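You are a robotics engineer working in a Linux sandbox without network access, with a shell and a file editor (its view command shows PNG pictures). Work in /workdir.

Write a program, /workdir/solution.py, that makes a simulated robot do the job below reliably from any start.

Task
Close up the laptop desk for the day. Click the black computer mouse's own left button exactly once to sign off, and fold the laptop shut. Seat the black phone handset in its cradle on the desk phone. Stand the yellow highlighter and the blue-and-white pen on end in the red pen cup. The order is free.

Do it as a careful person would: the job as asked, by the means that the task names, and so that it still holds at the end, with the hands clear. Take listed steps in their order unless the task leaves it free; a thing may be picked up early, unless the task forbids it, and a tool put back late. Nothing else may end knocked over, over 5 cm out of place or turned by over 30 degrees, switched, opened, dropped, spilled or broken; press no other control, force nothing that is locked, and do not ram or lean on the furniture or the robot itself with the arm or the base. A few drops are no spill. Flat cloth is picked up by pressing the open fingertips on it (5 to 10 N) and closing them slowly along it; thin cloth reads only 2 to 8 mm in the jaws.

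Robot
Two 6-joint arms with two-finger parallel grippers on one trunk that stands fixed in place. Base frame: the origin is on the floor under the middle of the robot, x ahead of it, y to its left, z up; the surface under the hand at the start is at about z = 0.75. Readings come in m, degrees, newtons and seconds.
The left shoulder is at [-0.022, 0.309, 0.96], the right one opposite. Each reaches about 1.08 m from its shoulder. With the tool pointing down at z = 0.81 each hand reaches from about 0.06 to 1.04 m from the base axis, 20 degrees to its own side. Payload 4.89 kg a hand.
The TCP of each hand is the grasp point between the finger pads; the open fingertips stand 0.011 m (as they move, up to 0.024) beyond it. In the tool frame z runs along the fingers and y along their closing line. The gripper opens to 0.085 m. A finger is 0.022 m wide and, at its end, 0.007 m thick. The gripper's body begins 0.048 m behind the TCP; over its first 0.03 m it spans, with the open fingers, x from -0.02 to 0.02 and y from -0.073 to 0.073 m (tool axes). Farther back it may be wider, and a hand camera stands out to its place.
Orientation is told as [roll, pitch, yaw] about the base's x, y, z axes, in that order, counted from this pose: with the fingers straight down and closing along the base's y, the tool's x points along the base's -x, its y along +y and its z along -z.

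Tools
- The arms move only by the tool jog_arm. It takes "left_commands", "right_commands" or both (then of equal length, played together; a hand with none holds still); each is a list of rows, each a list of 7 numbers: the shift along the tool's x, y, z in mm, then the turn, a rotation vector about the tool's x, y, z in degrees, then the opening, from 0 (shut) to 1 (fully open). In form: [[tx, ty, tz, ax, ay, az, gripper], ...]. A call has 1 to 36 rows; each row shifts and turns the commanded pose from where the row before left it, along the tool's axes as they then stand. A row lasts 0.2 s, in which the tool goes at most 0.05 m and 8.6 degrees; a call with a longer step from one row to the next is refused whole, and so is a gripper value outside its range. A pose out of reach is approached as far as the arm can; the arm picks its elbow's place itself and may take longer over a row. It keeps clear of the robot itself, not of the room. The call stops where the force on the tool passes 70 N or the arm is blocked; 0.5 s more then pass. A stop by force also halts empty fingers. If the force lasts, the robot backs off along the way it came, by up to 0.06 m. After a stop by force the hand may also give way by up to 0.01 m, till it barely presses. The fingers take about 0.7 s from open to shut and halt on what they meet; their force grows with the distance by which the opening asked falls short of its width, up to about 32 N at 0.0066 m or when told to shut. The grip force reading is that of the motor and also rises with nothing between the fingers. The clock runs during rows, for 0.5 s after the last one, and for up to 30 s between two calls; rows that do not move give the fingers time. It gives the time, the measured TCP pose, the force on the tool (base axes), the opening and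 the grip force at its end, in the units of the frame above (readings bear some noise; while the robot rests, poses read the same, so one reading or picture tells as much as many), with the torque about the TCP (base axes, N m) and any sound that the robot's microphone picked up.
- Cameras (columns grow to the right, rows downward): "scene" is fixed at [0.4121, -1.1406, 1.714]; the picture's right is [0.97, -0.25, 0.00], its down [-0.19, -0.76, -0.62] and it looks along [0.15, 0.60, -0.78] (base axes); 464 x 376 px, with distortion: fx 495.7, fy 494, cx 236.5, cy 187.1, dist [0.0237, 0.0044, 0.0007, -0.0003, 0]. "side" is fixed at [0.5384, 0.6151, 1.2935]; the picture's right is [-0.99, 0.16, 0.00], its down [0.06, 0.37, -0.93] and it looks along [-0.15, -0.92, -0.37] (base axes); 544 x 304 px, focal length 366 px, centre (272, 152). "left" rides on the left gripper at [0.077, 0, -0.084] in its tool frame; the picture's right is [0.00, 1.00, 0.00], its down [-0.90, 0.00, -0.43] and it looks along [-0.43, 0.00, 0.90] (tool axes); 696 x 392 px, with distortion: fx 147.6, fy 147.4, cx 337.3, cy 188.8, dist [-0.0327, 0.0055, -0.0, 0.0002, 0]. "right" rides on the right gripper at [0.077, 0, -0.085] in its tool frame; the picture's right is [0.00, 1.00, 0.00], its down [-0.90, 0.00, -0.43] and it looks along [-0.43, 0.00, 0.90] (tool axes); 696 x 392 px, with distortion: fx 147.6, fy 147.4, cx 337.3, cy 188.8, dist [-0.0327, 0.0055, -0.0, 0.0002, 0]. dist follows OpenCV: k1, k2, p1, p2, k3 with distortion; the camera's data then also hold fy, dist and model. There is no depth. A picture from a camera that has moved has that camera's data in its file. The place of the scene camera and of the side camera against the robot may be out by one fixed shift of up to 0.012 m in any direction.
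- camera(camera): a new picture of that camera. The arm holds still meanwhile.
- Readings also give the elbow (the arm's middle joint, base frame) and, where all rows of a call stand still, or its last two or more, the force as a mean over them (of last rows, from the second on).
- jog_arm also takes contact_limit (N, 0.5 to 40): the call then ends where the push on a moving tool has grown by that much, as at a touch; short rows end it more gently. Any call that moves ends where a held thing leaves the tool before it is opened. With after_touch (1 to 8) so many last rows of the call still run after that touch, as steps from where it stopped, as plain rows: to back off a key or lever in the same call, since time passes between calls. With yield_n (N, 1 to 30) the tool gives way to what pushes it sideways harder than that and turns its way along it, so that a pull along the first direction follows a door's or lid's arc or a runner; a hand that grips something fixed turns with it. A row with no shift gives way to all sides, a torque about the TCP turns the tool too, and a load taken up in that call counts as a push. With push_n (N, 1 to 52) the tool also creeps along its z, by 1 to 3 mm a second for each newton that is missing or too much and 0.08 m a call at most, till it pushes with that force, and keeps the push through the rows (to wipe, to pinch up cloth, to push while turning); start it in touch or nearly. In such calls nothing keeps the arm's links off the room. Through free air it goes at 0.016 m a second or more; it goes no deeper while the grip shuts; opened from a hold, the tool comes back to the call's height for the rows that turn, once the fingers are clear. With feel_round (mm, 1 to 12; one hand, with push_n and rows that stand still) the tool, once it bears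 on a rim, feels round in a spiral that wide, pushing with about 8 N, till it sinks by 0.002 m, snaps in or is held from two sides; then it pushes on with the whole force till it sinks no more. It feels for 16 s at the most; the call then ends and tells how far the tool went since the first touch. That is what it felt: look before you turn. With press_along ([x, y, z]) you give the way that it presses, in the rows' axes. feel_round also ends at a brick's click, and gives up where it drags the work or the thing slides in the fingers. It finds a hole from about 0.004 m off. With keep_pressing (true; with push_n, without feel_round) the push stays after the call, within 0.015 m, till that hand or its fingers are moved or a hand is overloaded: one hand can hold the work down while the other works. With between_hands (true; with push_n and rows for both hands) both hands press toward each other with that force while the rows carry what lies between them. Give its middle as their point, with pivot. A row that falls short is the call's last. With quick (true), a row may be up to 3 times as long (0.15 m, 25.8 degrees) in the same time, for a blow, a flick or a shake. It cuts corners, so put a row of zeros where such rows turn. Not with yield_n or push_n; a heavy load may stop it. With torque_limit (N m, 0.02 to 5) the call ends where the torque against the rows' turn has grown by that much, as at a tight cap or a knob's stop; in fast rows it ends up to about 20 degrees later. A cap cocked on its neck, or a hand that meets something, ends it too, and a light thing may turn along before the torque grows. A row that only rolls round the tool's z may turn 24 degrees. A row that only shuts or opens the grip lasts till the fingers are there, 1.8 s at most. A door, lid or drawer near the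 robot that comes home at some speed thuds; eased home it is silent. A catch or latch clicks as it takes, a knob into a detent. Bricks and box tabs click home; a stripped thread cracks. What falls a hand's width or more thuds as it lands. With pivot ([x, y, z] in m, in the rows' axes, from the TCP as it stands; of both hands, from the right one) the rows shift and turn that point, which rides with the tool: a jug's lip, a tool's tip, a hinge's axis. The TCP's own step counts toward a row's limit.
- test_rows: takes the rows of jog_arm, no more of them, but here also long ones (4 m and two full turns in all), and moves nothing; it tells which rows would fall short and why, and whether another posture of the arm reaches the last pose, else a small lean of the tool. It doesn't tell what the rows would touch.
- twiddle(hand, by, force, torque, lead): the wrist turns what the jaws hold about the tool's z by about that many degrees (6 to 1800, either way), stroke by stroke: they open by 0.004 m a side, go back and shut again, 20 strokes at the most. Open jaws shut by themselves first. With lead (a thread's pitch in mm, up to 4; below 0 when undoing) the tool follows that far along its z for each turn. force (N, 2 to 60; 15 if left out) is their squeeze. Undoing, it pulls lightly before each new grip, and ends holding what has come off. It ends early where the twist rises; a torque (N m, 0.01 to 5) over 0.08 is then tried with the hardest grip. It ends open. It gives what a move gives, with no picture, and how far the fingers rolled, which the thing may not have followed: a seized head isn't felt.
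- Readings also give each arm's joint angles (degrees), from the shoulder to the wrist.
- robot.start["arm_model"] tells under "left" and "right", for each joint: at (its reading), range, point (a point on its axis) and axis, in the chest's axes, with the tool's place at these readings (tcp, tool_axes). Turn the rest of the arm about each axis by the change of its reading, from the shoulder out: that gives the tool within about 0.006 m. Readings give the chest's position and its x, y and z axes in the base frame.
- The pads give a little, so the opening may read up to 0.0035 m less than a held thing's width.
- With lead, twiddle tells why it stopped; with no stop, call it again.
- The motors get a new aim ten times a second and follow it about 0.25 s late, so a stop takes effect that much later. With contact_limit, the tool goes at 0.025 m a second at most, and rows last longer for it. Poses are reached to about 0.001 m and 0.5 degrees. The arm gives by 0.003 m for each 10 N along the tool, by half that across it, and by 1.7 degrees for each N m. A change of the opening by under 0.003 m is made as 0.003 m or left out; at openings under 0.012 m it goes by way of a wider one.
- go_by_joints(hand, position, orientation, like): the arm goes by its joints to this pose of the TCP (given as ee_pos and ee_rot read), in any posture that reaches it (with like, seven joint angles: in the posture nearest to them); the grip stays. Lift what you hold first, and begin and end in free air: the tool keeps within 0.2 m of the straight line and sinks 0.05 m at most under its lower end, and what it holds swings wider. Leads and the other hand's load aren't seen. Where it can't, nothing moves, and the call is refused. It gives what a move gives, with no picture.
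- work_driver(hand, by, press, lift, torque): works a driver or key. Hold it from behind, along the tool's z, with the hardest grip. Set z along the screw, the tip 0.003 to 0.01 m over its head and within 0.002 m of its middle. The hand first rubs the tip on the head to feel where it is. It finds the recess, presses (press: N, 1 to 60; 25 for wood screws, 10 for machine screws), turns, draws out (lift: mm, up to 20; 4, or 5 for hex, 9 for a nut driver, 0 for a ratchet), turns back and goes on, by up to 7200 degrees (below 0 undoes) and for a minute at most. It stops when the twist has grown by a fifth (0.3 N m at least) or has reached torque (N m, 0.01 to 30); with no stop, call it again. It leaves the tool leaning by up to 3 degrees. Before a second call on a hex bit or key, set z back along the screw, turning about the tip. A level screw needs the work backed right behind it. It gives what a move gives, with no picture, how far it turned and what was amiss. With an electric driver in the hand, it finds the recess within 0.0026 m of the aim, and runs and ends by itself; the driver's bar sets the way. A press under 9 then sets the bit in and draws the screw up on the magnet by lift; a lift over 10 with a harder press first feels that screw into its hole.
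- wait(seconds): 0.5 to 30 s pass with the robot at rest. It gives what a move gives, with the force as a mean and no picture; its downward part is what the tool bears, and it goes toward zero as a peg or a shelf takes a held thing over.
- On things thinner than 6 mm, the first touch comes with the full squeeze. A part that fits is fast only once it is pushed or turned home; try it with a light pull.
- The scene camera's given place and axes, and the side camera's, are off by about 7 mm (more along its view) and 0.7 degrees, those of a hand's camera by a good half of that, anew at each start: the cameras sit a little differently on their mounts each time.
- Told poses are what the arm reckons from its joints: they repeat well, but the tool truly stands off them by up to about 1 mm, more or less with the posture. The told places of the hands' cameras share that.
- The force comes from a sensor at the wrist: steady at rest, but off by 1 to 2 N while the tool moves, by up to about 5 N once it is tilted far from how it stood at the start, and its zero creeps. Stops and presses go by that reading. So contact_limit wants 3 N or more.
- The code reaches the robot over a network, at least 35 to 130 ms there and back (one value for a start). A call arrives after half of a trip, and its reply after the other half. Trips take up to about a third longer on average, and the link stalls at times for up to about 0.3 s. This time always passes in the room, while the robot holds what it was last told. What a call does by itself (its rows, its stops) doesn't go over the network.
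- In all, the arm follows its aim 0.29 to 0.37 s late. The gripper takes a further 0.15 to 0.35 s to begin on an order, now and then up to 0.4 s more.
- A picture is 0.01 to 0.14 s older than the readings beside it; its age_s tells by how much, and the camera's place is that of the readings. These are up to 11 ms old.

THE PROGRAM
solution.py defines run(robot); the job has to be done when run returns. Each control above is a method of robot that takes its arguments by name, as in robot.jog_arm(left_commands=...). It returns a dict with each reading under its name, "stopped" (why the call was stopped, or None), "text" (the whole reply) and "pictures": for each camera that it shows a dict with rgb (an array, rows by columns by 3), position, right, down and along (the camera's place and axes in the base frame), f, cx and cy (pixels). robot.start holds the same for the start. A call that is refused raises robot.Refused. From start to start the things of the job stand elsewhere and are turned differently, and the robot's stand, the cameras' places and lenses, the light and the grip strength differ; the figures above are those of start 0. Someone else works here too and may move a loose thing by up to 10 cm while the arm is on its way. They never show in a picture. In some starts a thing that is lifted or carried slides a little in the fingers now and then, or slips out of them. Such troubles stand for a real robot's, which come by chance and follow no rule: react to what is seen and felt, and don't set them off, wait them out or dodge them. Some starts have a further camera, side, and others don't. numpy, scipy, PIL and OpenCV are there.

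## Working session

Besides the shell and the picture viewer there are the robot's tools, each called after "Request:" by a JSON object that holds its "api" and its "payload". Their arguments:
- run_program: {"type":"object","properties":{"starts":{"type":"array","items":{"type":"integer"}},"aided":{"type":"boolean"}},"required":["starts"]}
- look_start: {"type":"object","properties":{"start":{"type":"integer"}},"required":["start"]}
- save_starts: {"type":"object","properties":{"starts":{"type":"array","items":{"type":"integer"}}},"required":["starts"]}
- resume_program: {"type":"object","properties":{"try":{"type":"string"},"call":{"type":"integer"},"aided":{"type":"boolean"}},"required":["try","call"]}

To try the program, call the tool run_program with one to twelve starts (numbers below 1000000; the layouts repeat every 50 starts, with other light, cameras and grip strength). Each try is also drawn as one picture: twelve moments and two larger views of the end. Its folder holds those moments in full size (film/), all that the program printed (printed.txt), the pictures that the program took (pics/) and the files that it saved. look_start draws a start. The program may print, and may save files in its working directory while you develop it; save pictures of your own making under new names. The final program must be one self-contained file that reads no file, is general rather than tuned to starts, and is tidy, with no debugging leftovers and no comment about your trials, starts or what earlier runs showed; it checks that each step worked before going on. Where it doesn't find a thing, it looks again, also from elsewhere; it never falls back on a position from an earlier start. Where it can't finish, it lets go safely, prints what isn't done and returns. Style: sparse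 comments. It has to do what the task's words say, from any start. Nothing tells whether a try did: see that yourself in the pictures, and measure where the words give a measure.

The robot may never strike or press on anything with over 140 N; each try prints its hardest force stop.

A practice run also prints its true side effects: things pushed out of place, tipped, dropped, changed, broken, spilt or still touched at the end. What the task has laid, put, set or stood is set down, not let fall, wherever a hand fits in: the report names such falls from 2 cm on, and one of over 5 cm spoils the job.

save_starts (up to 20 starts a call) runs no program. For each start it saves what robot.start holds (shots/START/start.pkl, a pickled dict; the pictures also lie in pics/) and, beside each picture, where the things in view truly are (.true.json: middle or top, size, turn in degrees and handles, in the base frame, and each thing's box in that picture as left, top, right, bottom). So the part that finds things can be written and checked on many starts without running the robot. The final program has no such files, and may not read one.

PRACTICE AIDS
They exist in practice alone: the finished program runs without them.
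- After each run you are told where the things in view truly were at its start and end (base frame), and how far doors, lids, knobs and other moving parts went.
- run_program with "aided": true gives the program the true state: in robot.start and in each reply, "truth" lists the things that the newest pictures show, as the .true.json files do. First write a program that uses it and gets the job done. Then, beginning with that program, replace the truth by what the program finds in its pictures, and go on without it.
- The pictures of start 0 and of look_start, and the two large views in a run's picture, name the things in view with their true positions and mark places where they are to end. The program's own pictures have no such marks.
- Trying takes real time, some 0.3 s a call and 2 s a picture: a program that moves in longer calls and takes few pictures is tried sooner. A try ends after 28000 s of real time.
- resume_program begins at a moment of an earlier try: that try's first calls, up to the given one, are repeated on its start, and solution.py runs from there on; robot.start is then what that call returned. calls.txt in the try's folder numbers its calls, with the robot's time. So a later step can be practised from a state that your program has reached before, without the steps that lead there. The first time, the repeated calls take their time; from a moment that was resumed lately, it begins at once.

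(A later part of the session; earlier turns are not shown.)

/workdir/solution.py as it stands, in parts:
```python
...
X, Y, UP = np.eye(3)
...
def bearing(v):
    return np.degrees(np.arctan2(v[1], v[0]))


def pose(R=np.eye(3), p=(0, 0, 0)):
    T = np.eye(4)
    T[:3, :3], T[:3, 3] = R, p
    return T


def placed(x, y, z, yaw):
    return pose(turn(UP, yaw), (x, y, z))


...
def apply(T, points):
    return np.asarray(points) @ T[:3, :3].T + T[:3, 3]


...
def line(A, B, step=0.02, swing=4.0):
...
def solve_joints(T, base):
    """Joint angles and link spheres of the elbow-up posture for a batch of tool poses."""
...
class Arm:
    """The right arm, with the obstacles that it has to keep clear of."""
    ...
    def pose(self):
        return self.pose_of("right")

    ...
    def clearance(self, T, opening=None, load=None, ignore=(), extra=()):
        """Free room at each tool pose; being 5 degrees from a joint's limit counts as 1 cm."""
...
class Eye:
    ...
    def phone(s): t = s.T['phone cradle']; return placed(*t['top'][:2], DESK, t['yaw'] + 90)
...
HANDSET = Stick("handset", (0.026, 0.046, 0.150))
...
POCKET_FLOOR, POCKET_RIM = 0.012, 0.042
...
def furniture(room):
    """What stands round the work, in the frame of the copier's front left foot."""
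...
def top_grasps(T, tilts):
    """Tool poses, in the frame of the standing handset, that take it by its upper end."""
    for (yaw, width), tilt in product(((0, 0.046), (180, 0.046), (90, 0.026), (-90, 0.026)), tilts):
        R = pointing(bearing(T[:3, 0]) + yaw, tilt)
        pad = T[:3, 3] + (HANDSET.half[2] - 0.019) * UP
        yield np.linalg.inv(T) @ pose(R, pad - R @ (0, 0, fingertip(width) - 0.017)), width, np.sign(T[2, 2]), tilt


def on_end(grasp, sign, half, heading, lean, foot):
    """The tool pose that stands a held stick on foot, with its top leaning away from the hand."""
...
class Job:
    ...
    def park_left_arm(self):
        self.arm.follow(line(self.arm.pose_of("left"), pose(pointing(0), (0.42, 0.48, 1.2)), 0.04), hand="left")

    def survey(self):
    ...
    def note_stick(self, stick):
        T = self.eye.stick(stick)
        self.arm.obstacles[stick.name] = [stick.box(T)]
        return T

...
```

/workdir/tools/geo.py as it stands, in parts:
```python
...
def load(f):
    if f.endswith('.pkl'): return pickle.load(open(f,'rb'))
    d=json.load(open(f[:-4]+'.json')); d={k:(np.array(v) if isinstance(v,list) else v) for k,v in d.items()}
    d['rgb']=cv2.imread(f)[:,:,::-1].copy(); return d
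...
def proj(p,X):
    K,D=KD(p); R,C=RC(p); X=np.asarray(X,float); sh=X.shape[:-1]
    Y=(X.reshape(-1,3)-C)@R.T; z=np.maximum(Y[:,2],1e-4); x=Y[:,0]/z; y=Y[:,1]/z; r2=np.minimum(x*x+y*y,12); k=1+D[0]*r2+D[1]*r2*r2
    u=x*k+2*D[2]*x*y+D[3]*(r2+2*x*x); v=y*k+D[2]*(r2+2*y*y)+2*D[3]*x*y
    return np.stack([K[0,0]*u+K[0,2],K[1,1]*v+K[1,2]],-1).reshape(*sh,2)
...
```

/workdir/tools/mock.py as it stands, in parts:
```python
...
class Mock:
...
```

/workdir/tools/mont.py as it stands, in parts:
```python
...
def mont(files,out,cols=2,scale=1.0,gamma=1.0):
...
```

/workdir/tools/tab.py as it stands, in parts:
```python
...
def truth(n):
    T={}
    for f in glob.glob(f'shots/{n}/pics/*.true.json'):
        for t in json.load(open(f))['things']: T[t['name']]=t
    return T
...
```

```bash
cd /workdir && cat tools/geo.py tools/ba.py tools/mont.py tools/tab.py exp/lib.py; cat v/t.py
```

```text
import numpy as np, cv2, pickle, json, glob
def load(f):
    if f.endswith('.pkl'): return pickle.load(open(f,'rb'))
    d=json.load(open(f[:-4]+'.json')); d={k:(np.array(v) if isinstance(v,list) else v) for k,v in d.items()}
    d['rgb']=cv2.imread(f)[:,:,::-1].copy(); return d
def KD(p): return np.array([[p['f'],0,p['cx']],[0,p.get('fy',p['f']),p['cy']],[0,0,1]]),np.array(p.get('dist',[0]*5),float)
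def RC(p):
    R=np.array([p['right'],p['down'],p['along']],float); u,_,v=np.linalg.svd(R); return u@v,np.array(p['position'],float)
def proj(p,X):
    K,D=KD(p); R,C=RC(p); X=np.asarray(X,float); sh=X.shape[:-1]
    Y=(X.reshape(-1,3)-C)@R.T; z=np.maximum(Y[:,2],1e-4); x=Y[:,0]/z; y=Y[:,1]/z; r2=np.minimum(x*x+y*y,12); k=1+D[0]*r2+D[1]*r2*r2
    u=x*k+2*D[2]*x*y+D[3]*(r2+2*x*x); v=y*k+D[2]*(r2+2*y*y)+2*D[3]*x*y
    return np.stack([K[0,0]*u+K[0,2],K[1,1]*v+K[1,2]],-1).reshape(*sh,2)
def ray(p,uv):
    K,D=KD(p); R,C=RC(p)
    n=cv2.undistortPointsIter(np.array(uv,float).reshape(-1,1,2),K,D,None,None,(3,50,1e-9)).reshape(-1,2)
    d=np.c_[n,np.ones(len(n))]@R; return C,d/np.linalg.norm(d,axis=1,keepdims=True)
def onz(p,uv,z):
    C,d=ray(p,uv); return C+d*((z-C[2])/d[:,2:3])
def tri(obs):
    A=np.zeros((3,3));b=np.zeros(3)
    for p,uv in obs:
        C,d=ray(p,uv); M=np.eye(3)-np.outer(d[0],d[0]); A+=M; b+=M@C
    X=np.linalg.solve(A,b); return X,[float(np.linalg.norm(proj(p,X)-uv).round(1)) for p,uv in obs]
def crop(p,x0,y0,x1,y1,s=6,gamma=0.5,grid=10,gain=1):
    im=p['rgb'][y0:y1,x0:x1,::-1]; im=(255*np.clip(im/255.*gain,0,1)**gamma).astype(np.uint8)
    im=cv2.resize(im,None,fx=s,fy=s,interpolation=cv2.INTER_CUBIC)
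    for x in range((x0//grid+1)*grid,x1,grid):
        X=int((x-x0+.5)*s); cv2.line(im,(X,0),(X,6),(0,255,255),1); cv2.putText(im,str(x),(X-12,18),0,.35,(0,255,255),1)
    for y in range((y0//grid+1)*grid,y1,grid):
        Y=int((y-y0+.5)*s); cv2.line(im,(0,Y),(6,Y),(0,255,255),1); cv2.putText(im,str(y),(8,Y+4),0,.35,(0,255,255),1)
    return im
def ortho(p,c,yaw,z,half,res=0.0005,gamma=0.5,gain=1):
    a=np.radians(yaw); e=np.array([np.cos(a),np.sin(a),0]); f=np.array([-np.sin(a),np.cos(a),0])
    if np.isscalar(half): half=(half,half)
    t=np.arange(-half[0],half[0]+1e-9,res); u=np.arange(-half[1],half[1]+1e-9,res)
    X=np.array([c[0],c[1],z])-t[:,None,None]*e-u[None,:,None]*f
    uv=proj(p,X).astype(np.float32)
    im=cv2.remap(p['rgb'][:,:,::-1],uv[...,0],uv[...,1],cv2.INTER_CUBIC)
    return (255*np.clip(im/255.*gain,0,1)**gamma).astype(np.uint8)
import sys; sys.path.insert(0,'tools')
from geo import *
from scipy.optimize import least_squares
from scipy.spatial.transform import Rotation as Rot
GRIP=np.array([(60,392),(190,235),(225,232),(260,195),(300,195),(292,270),(385,270),(372,195),(415,195),(455,232),(490,235),(620,392)],np.int32)
def fixed(p,d):
    R,C=RC(p); q=dict(p); q['position']=C+d[:3]@R; R2=Rot.from_rotvec(d[3:]).as_matrix().T@R
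    q['right'],q['down'],q['along']=R2; return q
def flat(p,z=0.765,res=0.002):
    X,Y=np.meshgrid(np.arange(0.15,1.05,res),np.arange(-0.95,0.25,res),indexing='ij'); P=np.stack([X,Y,X*0+z],-1)
    uv=proj(p,P).astype(np.float32); g=np.log(p['rgb'].astype(np.float32).mean(2)+12)
    m=np.ones(g.shape,np.uint8); cv2.fillPoly(m,[GRIP],0)
    R,C=RC(p); d=P-C; ok=(cv2.remap(m,uv[...,0],uv[...,1],cv2.INTER_NEAREST)>0)&(d@R[2]>0.02)&(np.hypot(d[...,0],d[...,1])<1.5*(C[2]-z))
    im=cv2.remap(cv2.GaussianBlur(g,(0,0),0.6),uv[...,0],uv[...,1],cv2.INTER_CUBIC,borderMode=cv2.BORDER_REPLICATE)
    im=im-cv2.GaussianBlur(im,(0,0),6)
    return np.clip(128+110*im,0,255).astype(np.uint8),cv2.erode(ok.astype(np.uint8),np.ones((17,17))),uv
def pairs(pics):
    F=[flat(p) for p in pics]; out=[]
    for i in range(len(pics)):
        for j in range(i+1,len(pics)):
            m=F[i][1]&F[j][1]
            a=cv2.goodFeaturesToTrack(F[i][0],120,0.08,6,mask=m,blockSize=7)
            if a is None: continue
            k=dict(winSize=(15,15),maxLevel=2)
            b,s,_=cv2.calcOpticalFlowPyrLK(F[i][0],F[j][0],a,None,**k); c,s2,_=cv2.calcOpticalFlowPyrLK(F[j][0],F[i][0],b,None,**k)
            ok=(s[:,0]>0)&(s2[:,0]>0)&(np.linalg.norm(a-c,axis=2)[:,0]<0.3)&(np.linalg.norm(a-b,axis=2)[:,0]<10)
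            for n in np.nonzero(ok)[0]:
                A=cv2.getRectSubPix(F[i][0],(13,13),tuple(a[n,0])); B=cv2.getRectSubPix(F[j][0],(13,13),tuple(b[n,0]))
                if np.corrcoef(A.ravel(),B.ravel())[0,1]<0.85: continue
                w=lambda t:np.array([0.15+t[1]*.002,-0.95+t[0]*.002,0.765])
                out.append((i,j,w(a[n,0]),w(b[n,0])))
    return out
def solve(pics,M):
    Rs=np.array([RC(p)[0] for p in pics]);Cs=np.array([RC(p)[1] for p in pics])
    I=np.array([m[0] for m in M]);J=np.array([m[1] for m in M])
    def loc(k,X): d=np.einsum('nij,nj->ni',Rs[k],X-Cs[k]); return d/np.linalg.norm(d,axis=1,keepdims=True)
    a=loc(I,np.array([m[2] for m in M]));b=loc(J,np.array([m[3] for m in M]))
    def res(d):
        Q=Rot.from_rotvec(d[3:]*0.01).as_matrix(); C=Cs+np.einsum('j,nji->ni',d[:3]*0.001,Rs)
        u=np.einsum('nj,nji->ni',a@Q.T,Rs[I]);v=np.einsum('nj,nji->ni',b@Q.T,Rs[J]);t=C[J]-C[I]
        e=(np.cross(u,v)*t).sum(1)/np.sqrt((np.cross(t,u)**2).sum(1)+(np.cross(t,v)**2).sum(1))
        return np.r_[e*147/0.2,d[:3]/4,d[3:]/0.7]
    x=least_squares(res,np.zeros(6),loss='soft_l1',f_scale=3).x; s=least_squares(res,x,loss='cauchy')
    return s.x*np.r_[[.001]*3,[.01]*3],np.median(abs(res(s.x)))*.2,len(M)
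if __name__=='__main__':
    np.set_printoptions(precision=2,suppress=True)
    A=[load(f'runs/003_start0/{n}.pkl') for n in 'm0 m1 m3 h0 p0 p1 p2 l0'.split()]
    B=[load(f'runs/004_start0/{n}.pkl') for n in 'hl0 pen0 cup0 c0 h1 h2 c1 c2 h3'.split()]+[load('runs/004_start0/pics/000_right.png')]
    for P in(A,B,A+B):
        d,e,n=solve(P,pairs(P)); print(d[:3]*1000,np.degrees(d[3:]),e,n)
    np.save('v/d0.npy',d)
import sys,cv2,numpy as np
def mont(files,out,cols=2,scale=1.0,gamma=1.0):
    ims=[cv2.imread(f) if isinstance(f,str) else f for f in files]
    ims=[cv2.resize(i,None,fx=scale,fy=scale,interpolation=cv2.INTER_CUBIC) for i in ims]
    if gamma!=1: ims=[(255*(i/255.)**gamma).astype(np.uint8) for i in ims]
    h=max(i.shape[0] for i in ims); w=max(i.shape[1] for i in ims)
    rows=(len(ims)+cols-1)//cols
    M=np.zeros((rows*h,cols*w,3),np.uint8)
    for k,i in enumerate(ims):
        M[k//cols*h:k//cols*h+i.shape[0],k%cols*w:k%cols*w+i.shape[1]]=i
    cv2.imwrite(out,M)
if __name__=='__main__':
    mont(sys.argv[5:],sys.argv[1],int(sys.argv[2]),float(sys.argv[3]),float(sys.argv[4]))
import json,pickle,glob,os,sys
import numpy as np
def truth(n):
    T={}
    for f in glob.glob(f'shots/{n}/pics/*.true.json'):
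        for t in json.load(open(f))['things']: T[t['name']]=t
    return T
if __name__=='__main__':
    ns=sorted(int(x) for x in os.listdir('shots'))
    names=set()
    for n in ns: names|=set(truth(n))
    print(names)
    for nm in ['computer mouse','computer mouse left key','phone handset','phone cradle','laptop lid','highlighter','pen','pen cup','task lamp head','laser copier power key']:
        print('==',nm)
        for n in ns:
            t=truth(n).get(nm)
            if t is None: print(n,None); continue
            print(n,{k:v for k,v in t.items() if k not in('name','box','moves')})
    for n in ns:
        s=pickle.load(open(f'shots/{n}/start.pkl','rb'))
        print(n,s['left_ee_pos'],s['right_ee_pos'],s['left_ee_rot'],s['right_ee_rot'],s['chest position'],{k:(v['rgb'].shape[:2],v['f'],list(map(float,v['position']))) for k,v in s['pictures'].items() if k!='left'})
import numpy as np, cv2, pickle
from scipy.spatial.transform import Rotation as Rot
R0=np.diag([-1.,1.,-1.])
def rot_of(rpy): return Rot.from_euler('xyz',rpy,degrees=True).as_matrix()@R0
def rpy_of(R): return Rot.from_matrix(R@R0).as_euler('xyz',degrees=True)
def tool(heading,tilt=0,roll=0):
    return (Rot.from_euler('z',heading,degrees=True)*Rot.from_euler('y',-tilt,degrees=True)).as_matrix()@R0@Rot.from_euler('z',roll,degrees=True).as_matrix()
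class Arm:
    def __init__(s,robot,hand):
        s.r=robot; s.h=hand; s.last=robot.start; s.g=min(1,robot.start[hand+'_width']/0.085); s.log=[]
    def pose(s): return np.array(s.last[s.h+'_ee_pos']),rot_of(s.last[s.h+'_ee_rot'])
    def rows(s,p,R,p1,R1,step=0.04,turn=8,g=None):
        rv=Rot.from_matrix(R.T@R1).as_rotvec(degrees=True)
        n=max(1,int(np.ceil(max(np.linalg.norm(p1-p)/step,np.linalg.norm(rv)/turn))))
        out=[];Rc=R
        for i in range(n):
            out.append([*(Rc.T@(p1-p)/n*1000),*(rv/n),s.g if g is None else g])
            Rc=Rc@Rot.from_rotvec(rv/n,degrees=True).as_matrix()
        return [[float(x) for x in r] for r in out]
    def jog(s,rows,**k):
        for i in range(0,len(rows),36):
            s.last=s.r.jog_arm(**{s.h+'_commands':rows[i:i+36]},**k)
            if s.last['stopped']: break
        return s.last
    def go(s,p1,R1=None,g=None,step=0.04,turn=8,**k):
        p,R=s.pose()
        if R1 is None: R1=R
        if g is not None: s.g=g
        p1=np.array(p1,float)
        s.jog(s.rows(p,R,p1,R1,step,turn),**k)
        p,R=s.pose()
        print('go',s.h,p1.round(4),'err',((p-p1)*1000).round(1),Rot.from_matrix(R.T@R1).as_rotvec(degrees=True).round(1),'F',s.last[s.h+'_ft_force'],'w',s.last[s.h+'_width'],'q',s.last[s.h+'_joint angles'],'t',s.last['time'],s.last['stopped'])
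        return s.last
    def grip(s,g):
        s.g=g; s.jog([[0,0,0,0,0,0,g]]); print('grip',s.last[s.h+'_width'],s.last[s.h+'_finger_force'],s.last[s.h+'_ft_force']); return s.last
    def shot(s,name,cam=None):
        r=s.r.camera(camera=cam or s.h); pic=dict(r['pictures'][cam or s.h]); pic['pose']=s.pose(); pic['width']=s.last[s.h+'_width']; pic['truth']=r.get('truth')
        pickle.dump(pic,open(name+'.pkl','wb')); return r
import sys,os,time; sys.path.insert(0,'tools'); sys.path.insert(0,'.')
from mock import *; import solution as S
s=pickle.load(open('shots/0/start.pkl','rb'))
a=S.Arm(Mock(0)); print(S.solve_joints(np.array([a.pose,S.pose(S.pointing(-115,30),(.585,-.58,.92)),S.pose(S.pointing(-30,70),(.7,-.6,.97))]),a.base)[0].round(1))
ms=[Mock(int(n)) for n in sys.argv[1:]]
os.makedirs('/tmp/w',exist_ok=True); os.chdir('/tmp/w')
for n,m in zip(sys.argv[1:],ms):
    t=time.time(); print('== start',n); S.run(m); print('rows',m.rows,'cpu',time.time()-t)
```

View /workdir/start0/pics/000_scene.png

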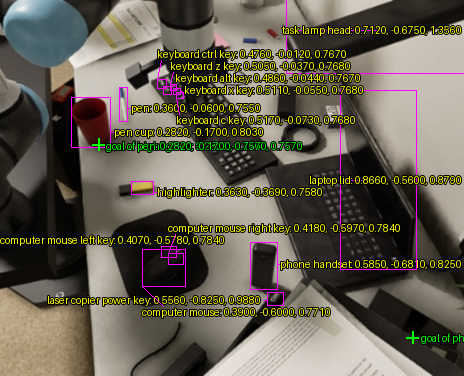

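```bash
cd /workdir && cat > v/t2.py <<'E'
import sys,os,time; sys.path.insert(0,'tools'); sys.path.insert(0,'.')
from mock import *; import solution as S
from solution import *
m=Mock(0); os.makedirs('/tmp/w',exist_ok=True); os.chdir('/tmp/w')
j=Job(m); j.park_left_arm(); j.survey(); a=j.arm
T=j.note_stick(HANDSET); print(j.phone.round(3))
for grasp,width,sign,tilt in list(top_grasps(T,(20,30,42,50,60)))[:5]:
    seat=on_end(grasp,sign,HANDSET.half,bearing(j.phone[:3,0]),0,apply(j.phone,POCKET_FLOOR*UP))
    print(tilt,seat[:3,3].round(3),seat[:3,2].round(2),seat[:3,0].round(2),solve_joints(seat[None],a.base)[0].round())
    print({k:a.clearance([seat],width+.02,ignore=[o for o in a.obstacles if o!=k])[0].round(3) for k in a.obstacles})
E
python3 v/t2.py; cat shots/0/pics/000_scene.true.json | python3 -c "
import json,sys
for t in json.load(sys.stdin)['things']: print(t)"
```

```text
[[ 0.643  0.766  0.     0.839]
 [-0.766  0.643  0.    -0.854]
 [ 0.     0.     1.     0.75 ]
 [ 0.     0.     0.     1.   ]]
20 [ 0.838 -0.853  0.897] [ 0.22 -0.26 -0.94] [-0.6   0.72 -0.34] [[-36.  53.  56. 128.  95.  13.]]
{'stand': np.float64(0.066), 'desk': np.float64(0.066), 'copier': np.float64(-0.049), 'wall': np.float64(0.066), 'lamp': np.float64(0.066), 'plant': np.float64(0.066), 'keyboard': np.float64(0.066), 'stapler': np.float64(0.066), 'cables': np.float64(0.066), 'laptop': np.float64(0.066), 'lid': np.float64(0.046), 'cradle': np.float64(0.066), 'phone': np.float64(0.038), 'mouse': np.float64(0.066), 'cup': np.float64(0.066), 'handset': np.float64(0.066), 'highlighter': np.float64(0.066), 'pen': np.float64(0.066)}
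30 [ 0.837 -0.852  0.897] [ 0.32 -0.38 -0.87] [-0.56  0.66 -0.5 ] [[-36.  50.  66. 146.  97.  12.]]
{'stand': np.float64(0.063), 'desk': np.float64(0.063), 'copier': np.float64(-0.048), 'wall': np.float64(0.063), 'lamp': np.float64(0.063), 'plant': np.float64(0.063), 'keyboard': np.float64(0.063), 'stapler': np.float64(0.063), 'cables': np.float64(0.063), 'laptop': np.float64(0.063), 'lid': np.float64(0.034), 'cradle': np.float64(0.063), 'phone': np.float64(0.037), 'mouse': np.float64(0.063), 'cup': np.float64(0.063), 'handset': np.float64(0.063), 'highlighter': np.float64(0.063), 'pen': np.float64(0.063)}
42 [ 0.837 -0.852  0.897] [ 0.43 -0.51 -0.74] [-0.48  0.57 -0.67] [[-35.  50.  74. 165. 100.  11.]]
{'stand': np.float64(0.061), 'desk': np.float64(0.061), 'copier': np.float64(-0.044), 'wall': np.float64(0.061), 'lamp': np.float64(0.061), 'plant': np.float64(0.061), 'keyboard': np.float64(0.061), 'stapler': np.float64(0.061), 'cables': np.float64(0.061), 'laptop': np.float64(0.061), 'lid': np.float64(0.022), 'cradle': np.float64(0.061), 'phone': np.float64(0.036), 'mouse': np.float64(0.061), 'cup': np.float64(0.061), 'handset': np.float64(0.061), 'highlighter': np.float64(0.061), 'pen': np.float64(0.061)}
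50 [ 0.837 -0.851  0.896] [ 0.49 -0.59 -0.64] [-0.41  0.49 -0.77] [[-34.  52.  77. 178. 102.  10.]]
{'stand': np.float64(0.059), 'desk': np.float64(0.059), 'copier': np.float64(-0.043), 'wall': np.float64(0.059), 'lamp': np.float64(0.059), 'plant': np.float64(0.059), 'keyboard': np.float64(0.059), 'stapler': np.float64(0.059), 'cables': np.float64(0.059), 'laptop': np.float64(0.059), 'lid': np.float64(0.016), 'cradle': np.float64(0.059), 'phone': np.float64(0.036), 'mouse': np.float64(0.059), 'cup': np.float64(0.059), 'handset': np.float64(0.033), 'highlighter': np.float64(0.059), 'pen': np.float64(0.059)}
60 [ 0.836 -0.851  0.895] [ 0.56 -0.66 -0.5 ] [-0.32  0.38 -0.87] [[-34.  55.  79. 193. 104.   8.]]
{'stand': np.float64(0.057), 'desk': np.float64(0.057), 'copier': np.float64(-0.027), 'wall': np.float64(0.057), 'lamp': np.float64(0.057), 'plant': np.float64(0.057), 'keyboard': np.float64(0.057), 'stapler': np.float64(0.057), 'cables': np.float64(0.057), 'laptop': np.float64(0.057), 'lid': np.float64(0.012), 'cradle': np.float64(0.057), 'phone': np.float64(0.036), 'mouse': np.float64(0.057), 'cup': np.float64(0.057), 'handset': np.float64(-0.008), 'highlighter': np.float64(0.057), 'pen': np.float64(0.057)}
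{'name': 'computer mouse left key', 'centre': [0.407, -0.578, 0.784], 'handles': [[0.407, -0.577, 0.786]], 'moves': 'slides', 'axis': [-0.24, -0.14, -0.96], 'now': -0.0, 'shut_open': [0.0, 0.002], 'box': [161, 246, 176, 257]}
{'name': 'phone handset', 'centre': [0.585, -0.681, 0.825], 'size': [0.046, 0.026, 0.15], 'yaw': -25.0, 'tilt': 0, 'foot_top_z': [0.75, 0.9], 'box': [250, 242, 277, 289]}
{'name': 'phone cradle', 'top': [0.839, -0.854, 0.762], 'size': [0.052, 0.032], 'yaw': -140.0}
{'name': 'laptop lid', 'centre': [0.866, -0.56, 0.879], 'handles': [[0.839, -0.575, 0.983]], 'moves': 'turns', 'axis': [0.0, 1.0, 0.0], 'pivot': [0.893, -0.575, 0.774], 'now': 75.0, 'shut_open': [0.0, 125.0], 'box': [340, 90, 416, 269]}
{'name': 'highlighter', 'centre': [0.363, -0.369, 0.758], 'size': [0.016, 0.024, 0.073], 'yaw': 178.0, 'tilt': 90, 'foot_top_z': [0.75, 0.766], 'box': [131, 181, 153, 194]}
{'name': 'pen cup', 'centre': [0.282, -0.17, 0.803], 'size': [0.086, 0.084, 0.105], 'yaw': 121.0, 'tilt': 0, 'foot_top_z': [0.75, 0.855], 'box': [71, 97, 110, 147]}
{'name': 'pen', 'centre': [0.36, -0.06, 0.755], 'size': [0.01, 0.009, 0.14], 'yaw': 180.0, 'tilt': 90, 'foot_top_z': [0.75, 0.759], 'box': [119, 87, 127, 121]}
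{'name': 'laser copier power key', 'centre': [0.556, -0.825, 0.988], 'handles': [[0.555, -0.823, 0.991]], 'moves': 'slides', 'axis': [0.38, -0.47, -0.8], 'now': -0.0, 'shut_open': [0.0, 0.003], 'box': [267, 292, 283, 305]}
{'name': 'task lamp head', 'centre': [0.712, -0.675, 1.356], 'handles': [[0.687, -0.675, 1.351]], 'moves': 'turns', 'axis': [0.0, 1.0, 0.0], 'pivot': [0.821, -0.675, 1.38], 'now': -0.0, 'shut_open': [-30.0, 40.0], 'box': [286, -8, 476, 73]}
{'name': 'computer mouse right key', 'centre': [0.418, -0.597, 0.784], 'handles': [[0.418, -0.596, 0.786]], 'moves': 'slides', 'axis': [-0.24, -0.14, -0.96], 'now': -0.0, 'shut_open': [0.0, 0.002], 'box': [168, 253, 183, 264]}
{'name': 'computer mouse', 'centre': [0.39, -0.6, 0.771], 'size': [0.061, 0.106, 0.037], 'yaw': -60.0, 'tilt': 0, 'foot_top_z': [0.753, 0.79], 'box': [142, 249, 185, 286]}
{'name': 'keyboard alt key', 'centre': [0.486, -0.044, 0.767], 'handles': [[0.486, -0.044, 0.771]], 'moves': 'slides', 'axis': [0.04, 0.01, -1.0], 'now': -0.0, 'shut_open': [0.0, 0.003], 'box': [163, 86, 171, 94]}
{'name': 'keyboard z key', 'centre': [0.505, -0.037, 0.768], 'handles': [[0.505, -0.037, 0.772]], 'moves': 'slides', 'axis': [0.04, 0.01, -1.0], 'now': -0.0, 'shut_open': [0.0, 0.003], 'box': [170, 84, 176, 90]}
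{'name': 'keyboard x key', 'centre': [0.511, -0.055, 0.768], 'handles': [[0.511, -0.055, 0.772]], 'moves': 'slides', 'axis': [0.04, 0.01, -1.0], 'now': -0.0, 'shut_open': [0.0, 0.003], 'box': [173, 88, 180, 94]}
{'name': 'keyboard ctrl key', 'centre': [0.476, -0.012, 0.767], 'handles': [[0.476, -0.012, 0.771]], 'moves': 'slides', 'axis': [0.04, 0.01, -1.0], 'now': -0.0, 'shut_open': [0.0, 0.003], 'box': [157, 79, 166, 88]}
{'name': 'keyboard c key', 'centre': [0.517, -0.073, 0.768], 'handles': [[0.516, -0.073, 0.772]], 'moves': 'slides', 'axis': [0.04, 0.01, -1.0], 'now': -0.0, 'shut_open': [0.0, 0.003], 'box': [176, 92, 183, 98]}
```

```bash
cd /workdir && ls runs/003_start0 runs/003_start0/film runs/004_start0; cat exp/e1.py | head -60; python3 - <<'E'
import sys; sys.path.insert(0,'tools')
from geo import *; from mont import mont
P=[load(f'runs/003_start0/{n}.pkl') for n in 'p0 p1 p2 p3'.split()]
for p in P: print(np.round(p['position'],3),np.round(p['along'],2))
mont([p['rgb'][:,:,::-1] for p in P],'v/a.png',2,1.3,0.6)
E
```

```text
runs/003_start0:
calls.txt
film
film.png
h0.pkl
l0.pkl
m0.pkl
m1.pkl
m2.pkl
m3.pkl
p0.pkl
p1.pkl
p2.pkl
p2c.pkl
p2s.pkl
p3.pkl
pics
printed.txt
solution.py

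runs/003_start0/film:
00_0s.png
01_0s.png
02_5s.png
03_5s.png
04_11s.png
05_11s.png
06_16s.png
07_16s.png
08_21s.png
09_21s.png
10_21s.png
11_21s.png

runs/004_start0:
c0.pkl
c1.pkl
c2.pkl
c3.pkl
c4.pkl
c5.pkl
calls.txt
cup0.pkl
film
film.png
g0.pkl
g1.pkl
h1.pkl
h2.pkl
h3.pkl
hl0.pkl
l1.pkl
l1s.pkl
l2.pkl
mk.pkl
pen0.pkl
pics
printed.txt
solution.py
def run(robot):
    a=Arm(robot,'right')
    r=a.go([0.45,-0.58,0.95],tool(0)); print(r['text']); print(r.keys(), r['pictures'].keys())
    r=a.shot('m0'); print(r['text']); print(r.keys())
    a.go([0.42,-0.59,0.85],tool(30)); a.shot('m1')
    a.go([0.41,-0.59,0.825],tool(30),g=0); a.shot('m2')
    a.go([0.41,-0.59,0.85],tool(30),g=1)
    a.go([0.42,-0.56,0.87],tool(-60,0)); a.shot('m3')
    a.go([0.53,-0.60,0.95],tool(-50,30)); a.shot('h0')
    a.go([0.66,-0.66,0.98],tool(-50,30)); a.shot('p0')
    a.go([0.76,-0.76,0.98],tool(-50,30)); a.shot('p1')
    a.go([0.81,-0.82,0.93],tool(-50,30)); a.shot('p2'); a.shot('p2s','side'); a.shot('p2c','scene')
    a.go([0.83,-0.84,0.92],tool(-50,10)); a.shot('p3')
    a.go([0.76,-0.76,0.98],tool(-50,30))
    a.go([0.66,-0.60,1.0],tool(0,30)); a.shot('l0')
[ 0.591 -0.577  1.012] [ 0.53 -0.63 -0.57]
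[ 0.691 -0.677  1.013] [ 0.53 -0.63 -0.57]
[ 0.741 -0.737  0.962] [ 0.53 -0.63 -0.57]
[ 0.773 -0.771  0.987] [ 0.37 -0.45 -0.81]
```

View /workdir/v/a.png

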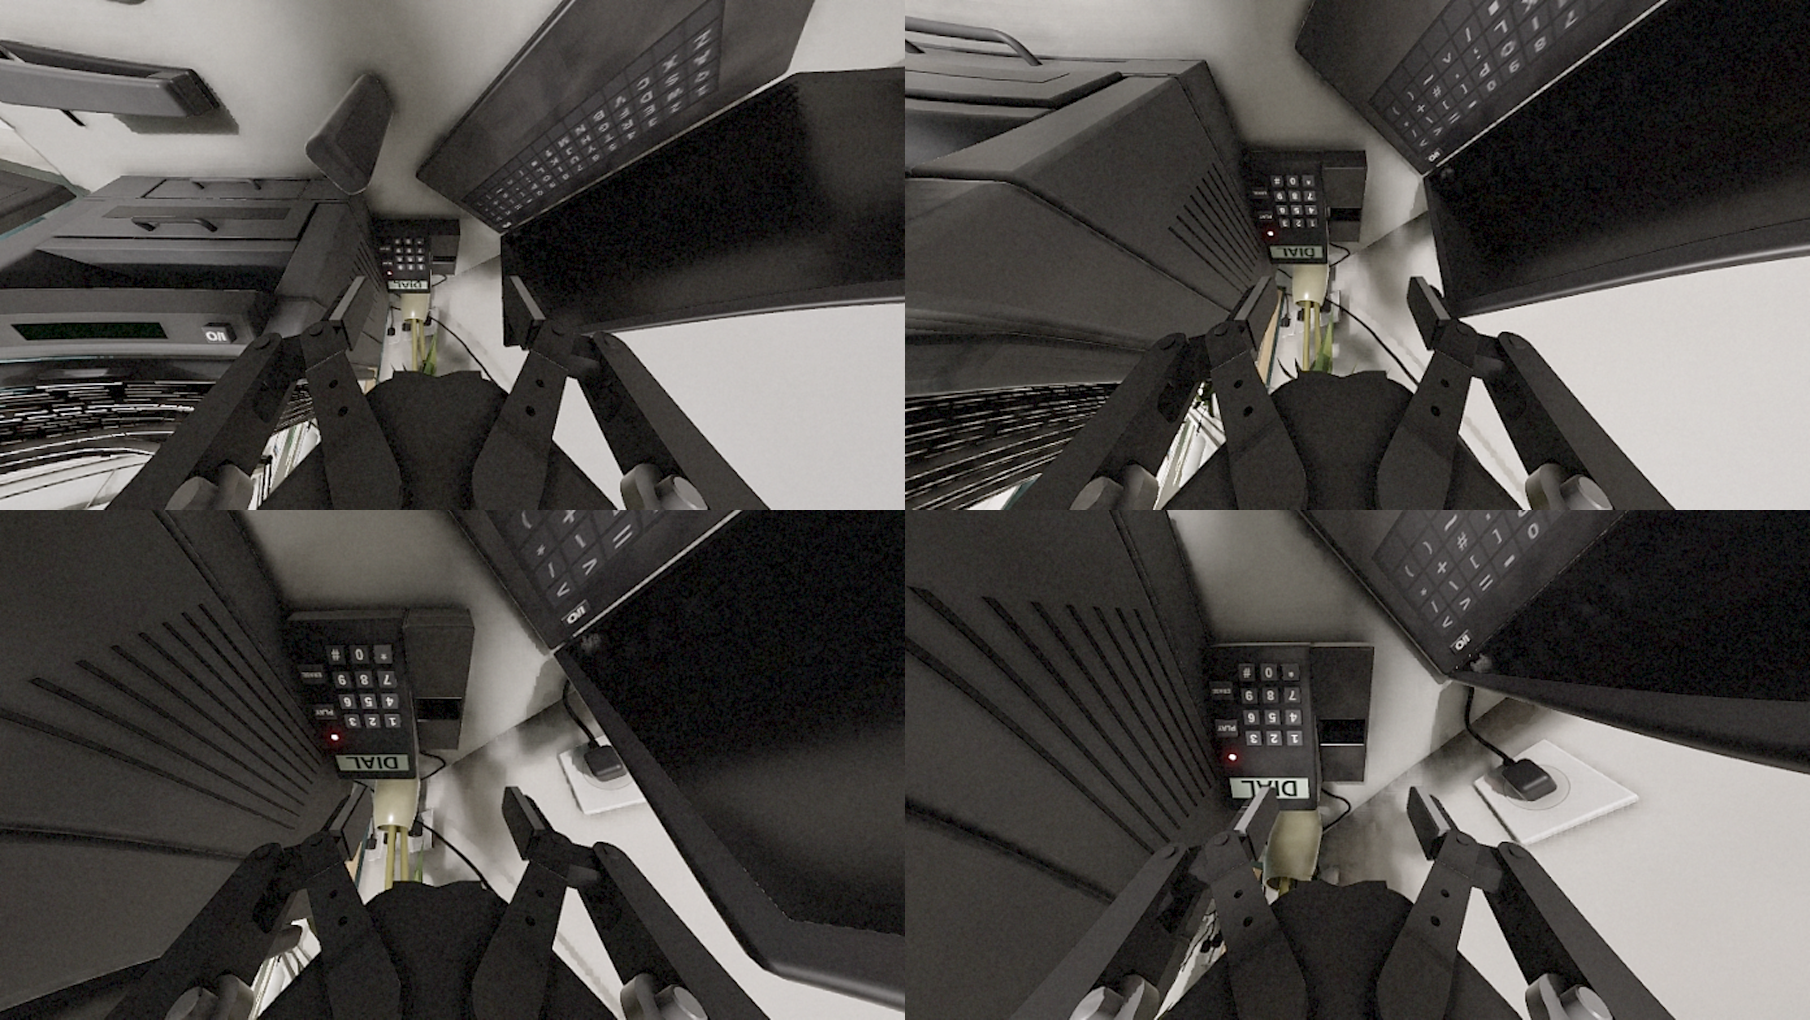

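View /workdir/start0/pics/000_side.png

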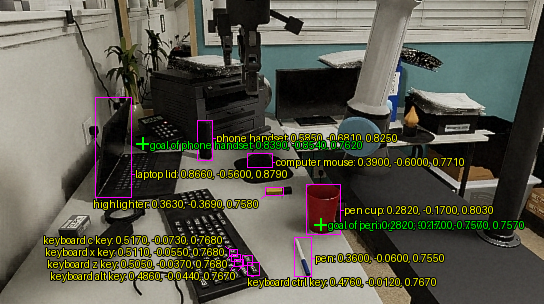

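```bash
cd /workdir && cat runs/003_start0/printed.txt | grep "^go" | cut -c1-220; cat > v/t2.py <<'E'
import sys,os,time; sys.path.insert(0,'tools'); sys.path.insert(0,'.')
from mock import *; import solution as S
from solution import *
from geo import *; from mont import mont
a=Arm(Mock(0))
ims=[]
room=placed(.839,-.854,.75,-50)@placed(-0.185, -0.141, 0, 0)
a.obstacles.update(furniture(room))
for n in('p2s','p2c'):
    p=load(f'runs/003_start0/{n}.pkl'); T=pose(p['pose'][1],p['pose'][0])
    q,c,r=solve_joints(T[None],a.base); print(a.clearance([T]))
    im=cv2.resize((255*(p['rgb'][:,:,::-1]/255.)**.6).astype(np.uint8),None,fx=2,fy=2,interpolation=cv2.INTER_CUBIC); im0=im.copy()
    for cc,rr in zip(c[0],r):
        uv=proj(p,cc); d=(cc-p['position'])@p['along']; cv2.circle(im,tuple((uv*2+.5).astype(int)),int(2*p['f']*rr/d),(0,255,0),1)
    for b in a.obstacles['copier']:
        C=apply(np.linalg.inv(b.inverse),np.array(list(product((-1,1),repeat=3)))*b.half); uv=(proj(p,C)*2+.5).astype(int)
        for i,j in combinations(range(8),2):
            if bin(i^j).count('1')==1: cv2.line(im,tuple(uv[i]),tuple(uv[j]),(0,0,255),1)
    ims+=[im0,im]
mont(ims,'v/a.png',2,0.9)
E
python3 v/t2.py
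```

```text
go right [ 0.45 -0.58  0.95] err [ 0.2  0.4 -0.1] [-0.   0.2 -0.1] F [-0.2, -0.4, 0.2] w 0.0851 q [-40.8, -5.8, 0.0, 125.0, 119.3, 89.9, -40.8] t 1.7 None
go right [ 0.42 -0.59  0.85] err [-0.5  0.4 -0.1] [ 0.1 -0.2  0.1] F [-0.1, -0.1, -0.1] w 0.0851 q [-44.9, 1.9, 0.0, 136.4, 138.1, 90.2, -75.0] t 3.4 None
go right [ 0.41  -0.59   0.825] err [ 0.1 -0.6  0.9] [0.2 0.2 0.2] F [-0.3, 0.1, 0.1] w 0.0 q [-46.2, 4.5, 0.0, 139.1, 143.5, 89.8, -76.4] t 5.1 None
go right [ 0.41 -0.59  0.85] err [-0.3  0.4  0.1] [-0.3 -0.2 -0.3] F [0.0, 0.0, -0.4] w 0.0851 q [-45.9, 0.6, 0.0, 137.9, 138.7, 90.2, -75.6] t 6.7 None
go right [ 0.42 -0.56  0.87] err [ 0.6  0.2 -0.3] [-0.2  0.   0.1] F [-0.1, -0.4, -0.1] w 0.0851 q [-41.3, -2.5, 0.0, 136.6, 134.0, 90.2, 18.5] t 9.9 None
go right [ 0.53 -0.6   0.95] err [ 0.  -0.4  0.5] [ 0.1  0.  -0.2] F [-1.7, -0.1, -1.9] w 0.0851 q [-32.1, 1.3, 0.0, 132.8, 163.0, 98.7, 15.8] t 11.4 None
go right [ 0.66 -0.66  0.98] err [ 0.   0.1 -0.5] [ 0.1 -0.3  0.2] F [-1.8, 0.3, -1.2] w 0.0851 q [-30.1, 16.1, 0.0, 109.1, 153.5, 99.6, 17.3] t 13.0 None
go right [ 0.76 -0.76  0.98] err [-0.3 -0.3  0.7] [-0.1  0.   0.1] F [-1.6, -0.2, -1.5] w 0.0851 q [-33.2, 31.3, 0.0, 86.2, 146.4, 98.4, 14.5] t 14.6 None
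go right [ 0.81 -0.82  0.93] err [0.5 0.1 0. ] [ 0.1  0.1 -0.1] F [-1.9, -0.3, -1.8] w 0.0851 q [-35.0, 43.2, 0.0, 74.0, 146.5, 97.3, 13.1] t 16.0 None
go right [ 0.83 -0.84  0.92] err [-0.1 -0.2 -0.2] [-0.   0.3 -0.1] F [-0.8, 0.0, -0.2] w 0.0851 q [-36.7, 53.7, 0.0, 46.8, 110.5, 92.4, 13.1] t 17.4 None
go right [ 0.76 -0.76  0.98] err [-0.6  0.   0.6] [ 0.2 -0.2 -0.2] F [-1.9, 0.1, -1.9] w 0.0851 q [-33.3, 31.2, 0.0, 86.3, 146.3, 98.0, 14.7] t 19.0 None
go right [ 0.66 -0.6   1.  ] err [ 0.2 -0.3 -0.5] [-0.  -0.2 -0.1] F [-1.9, -0.2, -2.0] w 0.0851 q [-35.7, 10.0, 0.0, 112.6, 147.6, 73.2, -31.8] t 21.1 None
[-0.02016143]
[-0.02016143]
```

View /workdir/v/a.png

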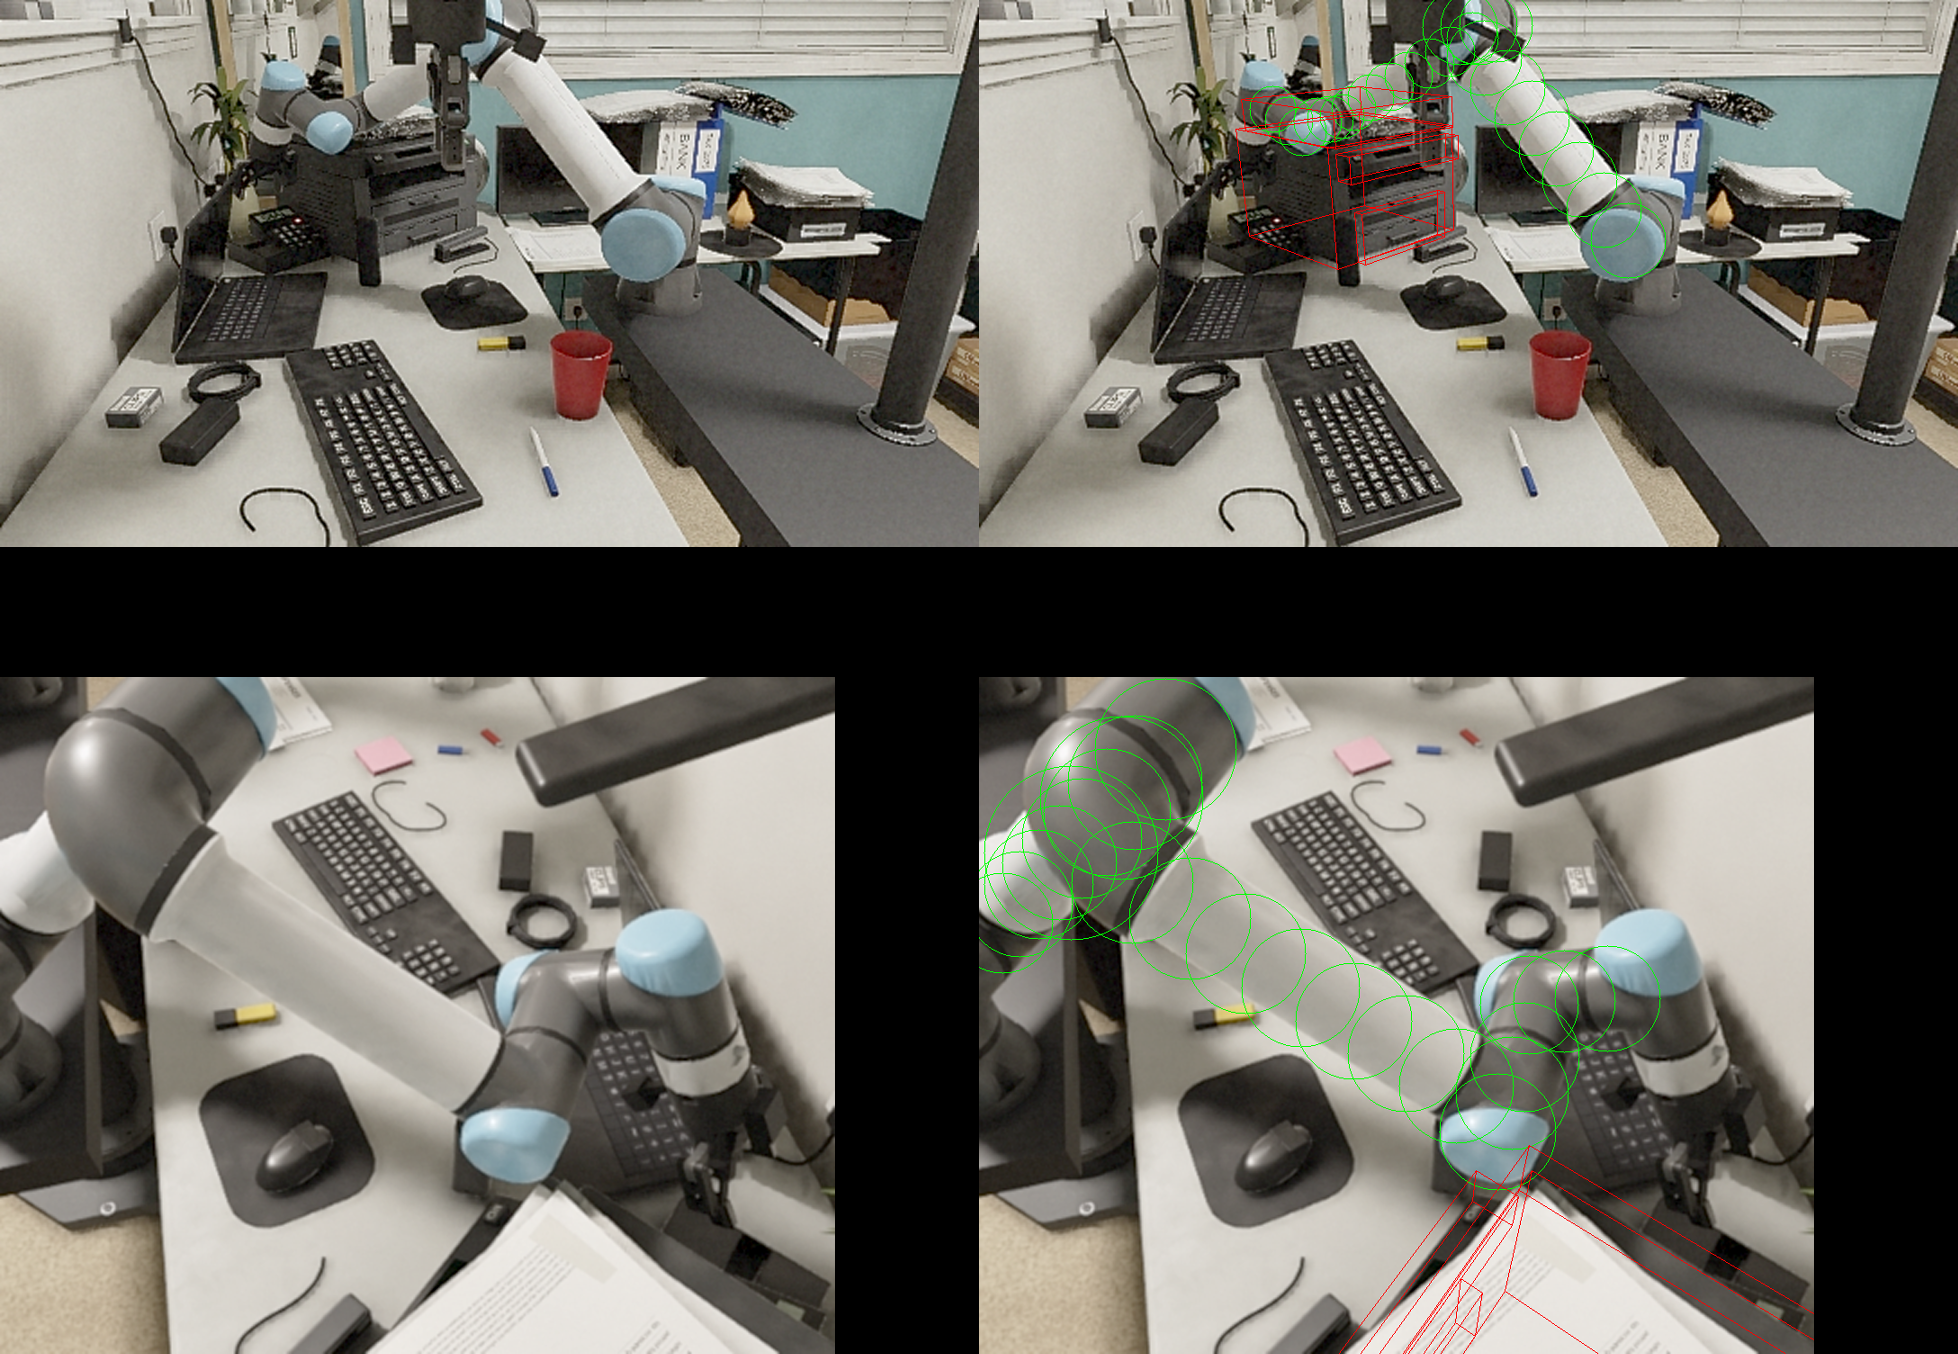

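```bash
cd /workdir && python3 - <<'E'
import pickle,sys,collections; sys.path.insert(0,'tools')
from tab import truth
s=pickle.load(open('shots/0/start.pkl','rb'))
for h in('right','left'):
    for k,v in s['arm_model'][h].items(): print(h,k,v)
c=collections.defaultdict(list)
for n in range(40):
    t=truth(n); c[tuple(t['phone cradle']['top'][:2]) if 'phone cradle' in t else None].append(n)
for k,v in c.items(): print(k,v)
E
```

```text
right at [-32.99, -8.5, 0.0, 99.58, 91.25, 89.96, -32.95]
right range [[-170.0, 170.0], [-95.0, 112.0], [0.0, 0.0], [2.0, 164.0], [-66.0, 273.0], [-170.0, 170.0], [-175.0, 175.0]]
right point [[0.06, -0.42, 0.0], [0.1351, -0.3043, 0.0], [0.1351, -0.3043, 0.0], [0.0111, -0.3799, 0.4203], [0.3398, -0.5933, 0.413], [0.409, -0.4868, 0.413], [0.4932, -0.5413, 0.3133]]
right axis [[0.0, 0.0, 1.0], [0.5445, 0.8388, 0.0], [0.0, 0.0, 0.0], [0.5445, 0.8388, 0.0], [-0.5445, -0.8388, 0.0], [-0.8388, 0.5445, -0.003], [0.0029, -0.001, -1.0]]
right slides [False, False, False, False, False, False, False]
right tcp [0.4936, -0.5415, 0.1712]
right tool_axes [[-1.0, 0.0007, -0.0029], [0.0007, 1.0, -0.001], [0.0029, -0.001, -1.0]]
left at [36.51, 16.49, 0.0, 68.93, 85.43, 90.01, 36.51]
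left range [[-170.0, 170.0], [-95.0, 112.0], [0.0, 0.0], [2.0, 164.0], [-66.0, 273.0], [-170.0, 170.0], [-175.0, 175.0]]
left point [[0.06, 0.42, 0.0], [-0.0221, 0.3091, 0.0], [-0.0221, 0.3091, 0.0], [0.1528, 0.3426, 0.4075], [0.4669, 0.1101, 0.4388], [0.3913, 0.008, 0.4388], [0.4717, -0.0515, 0.3388]]
left axis [[0.0, 0.0, -1.0], [0.595, 0.8037, 0.0], [0.0, 0.0, 0.0], [0.595, 0.8037, 0.0], [-0.595, -0.8037, 0.0], [0.8037, -0.595, 0.0001], [-0.0001, 0.0, 1.0]]
left slides [False, False, False, False, False, False, False]
left tcp [0.4717, -0.0515, 0.1968]
left tool_axes [[-1.0, 0.0001, -0.0001], [0.0001, 1.0, 0.0], [0.0001, 0.0, -1.0]]
(0.839, -0.854) [0, 10, 18, 19, 21, 31, 38]
(0.889, -0.854) [1, 7, 12, 37]
(0.839, -0.804) [2, 15, 24, 28, 30]
(0.839, -0.803) [3, 4, 5, 9, 13, 14, 16, 26, 27, 29, 33, 34]
(0.839, -0.853) [6, 11, 32, 35]
(0.889, -0.853) [8, 17, 20, 22, 23, 25, 39]
(0.939, -0.853) [36]
```

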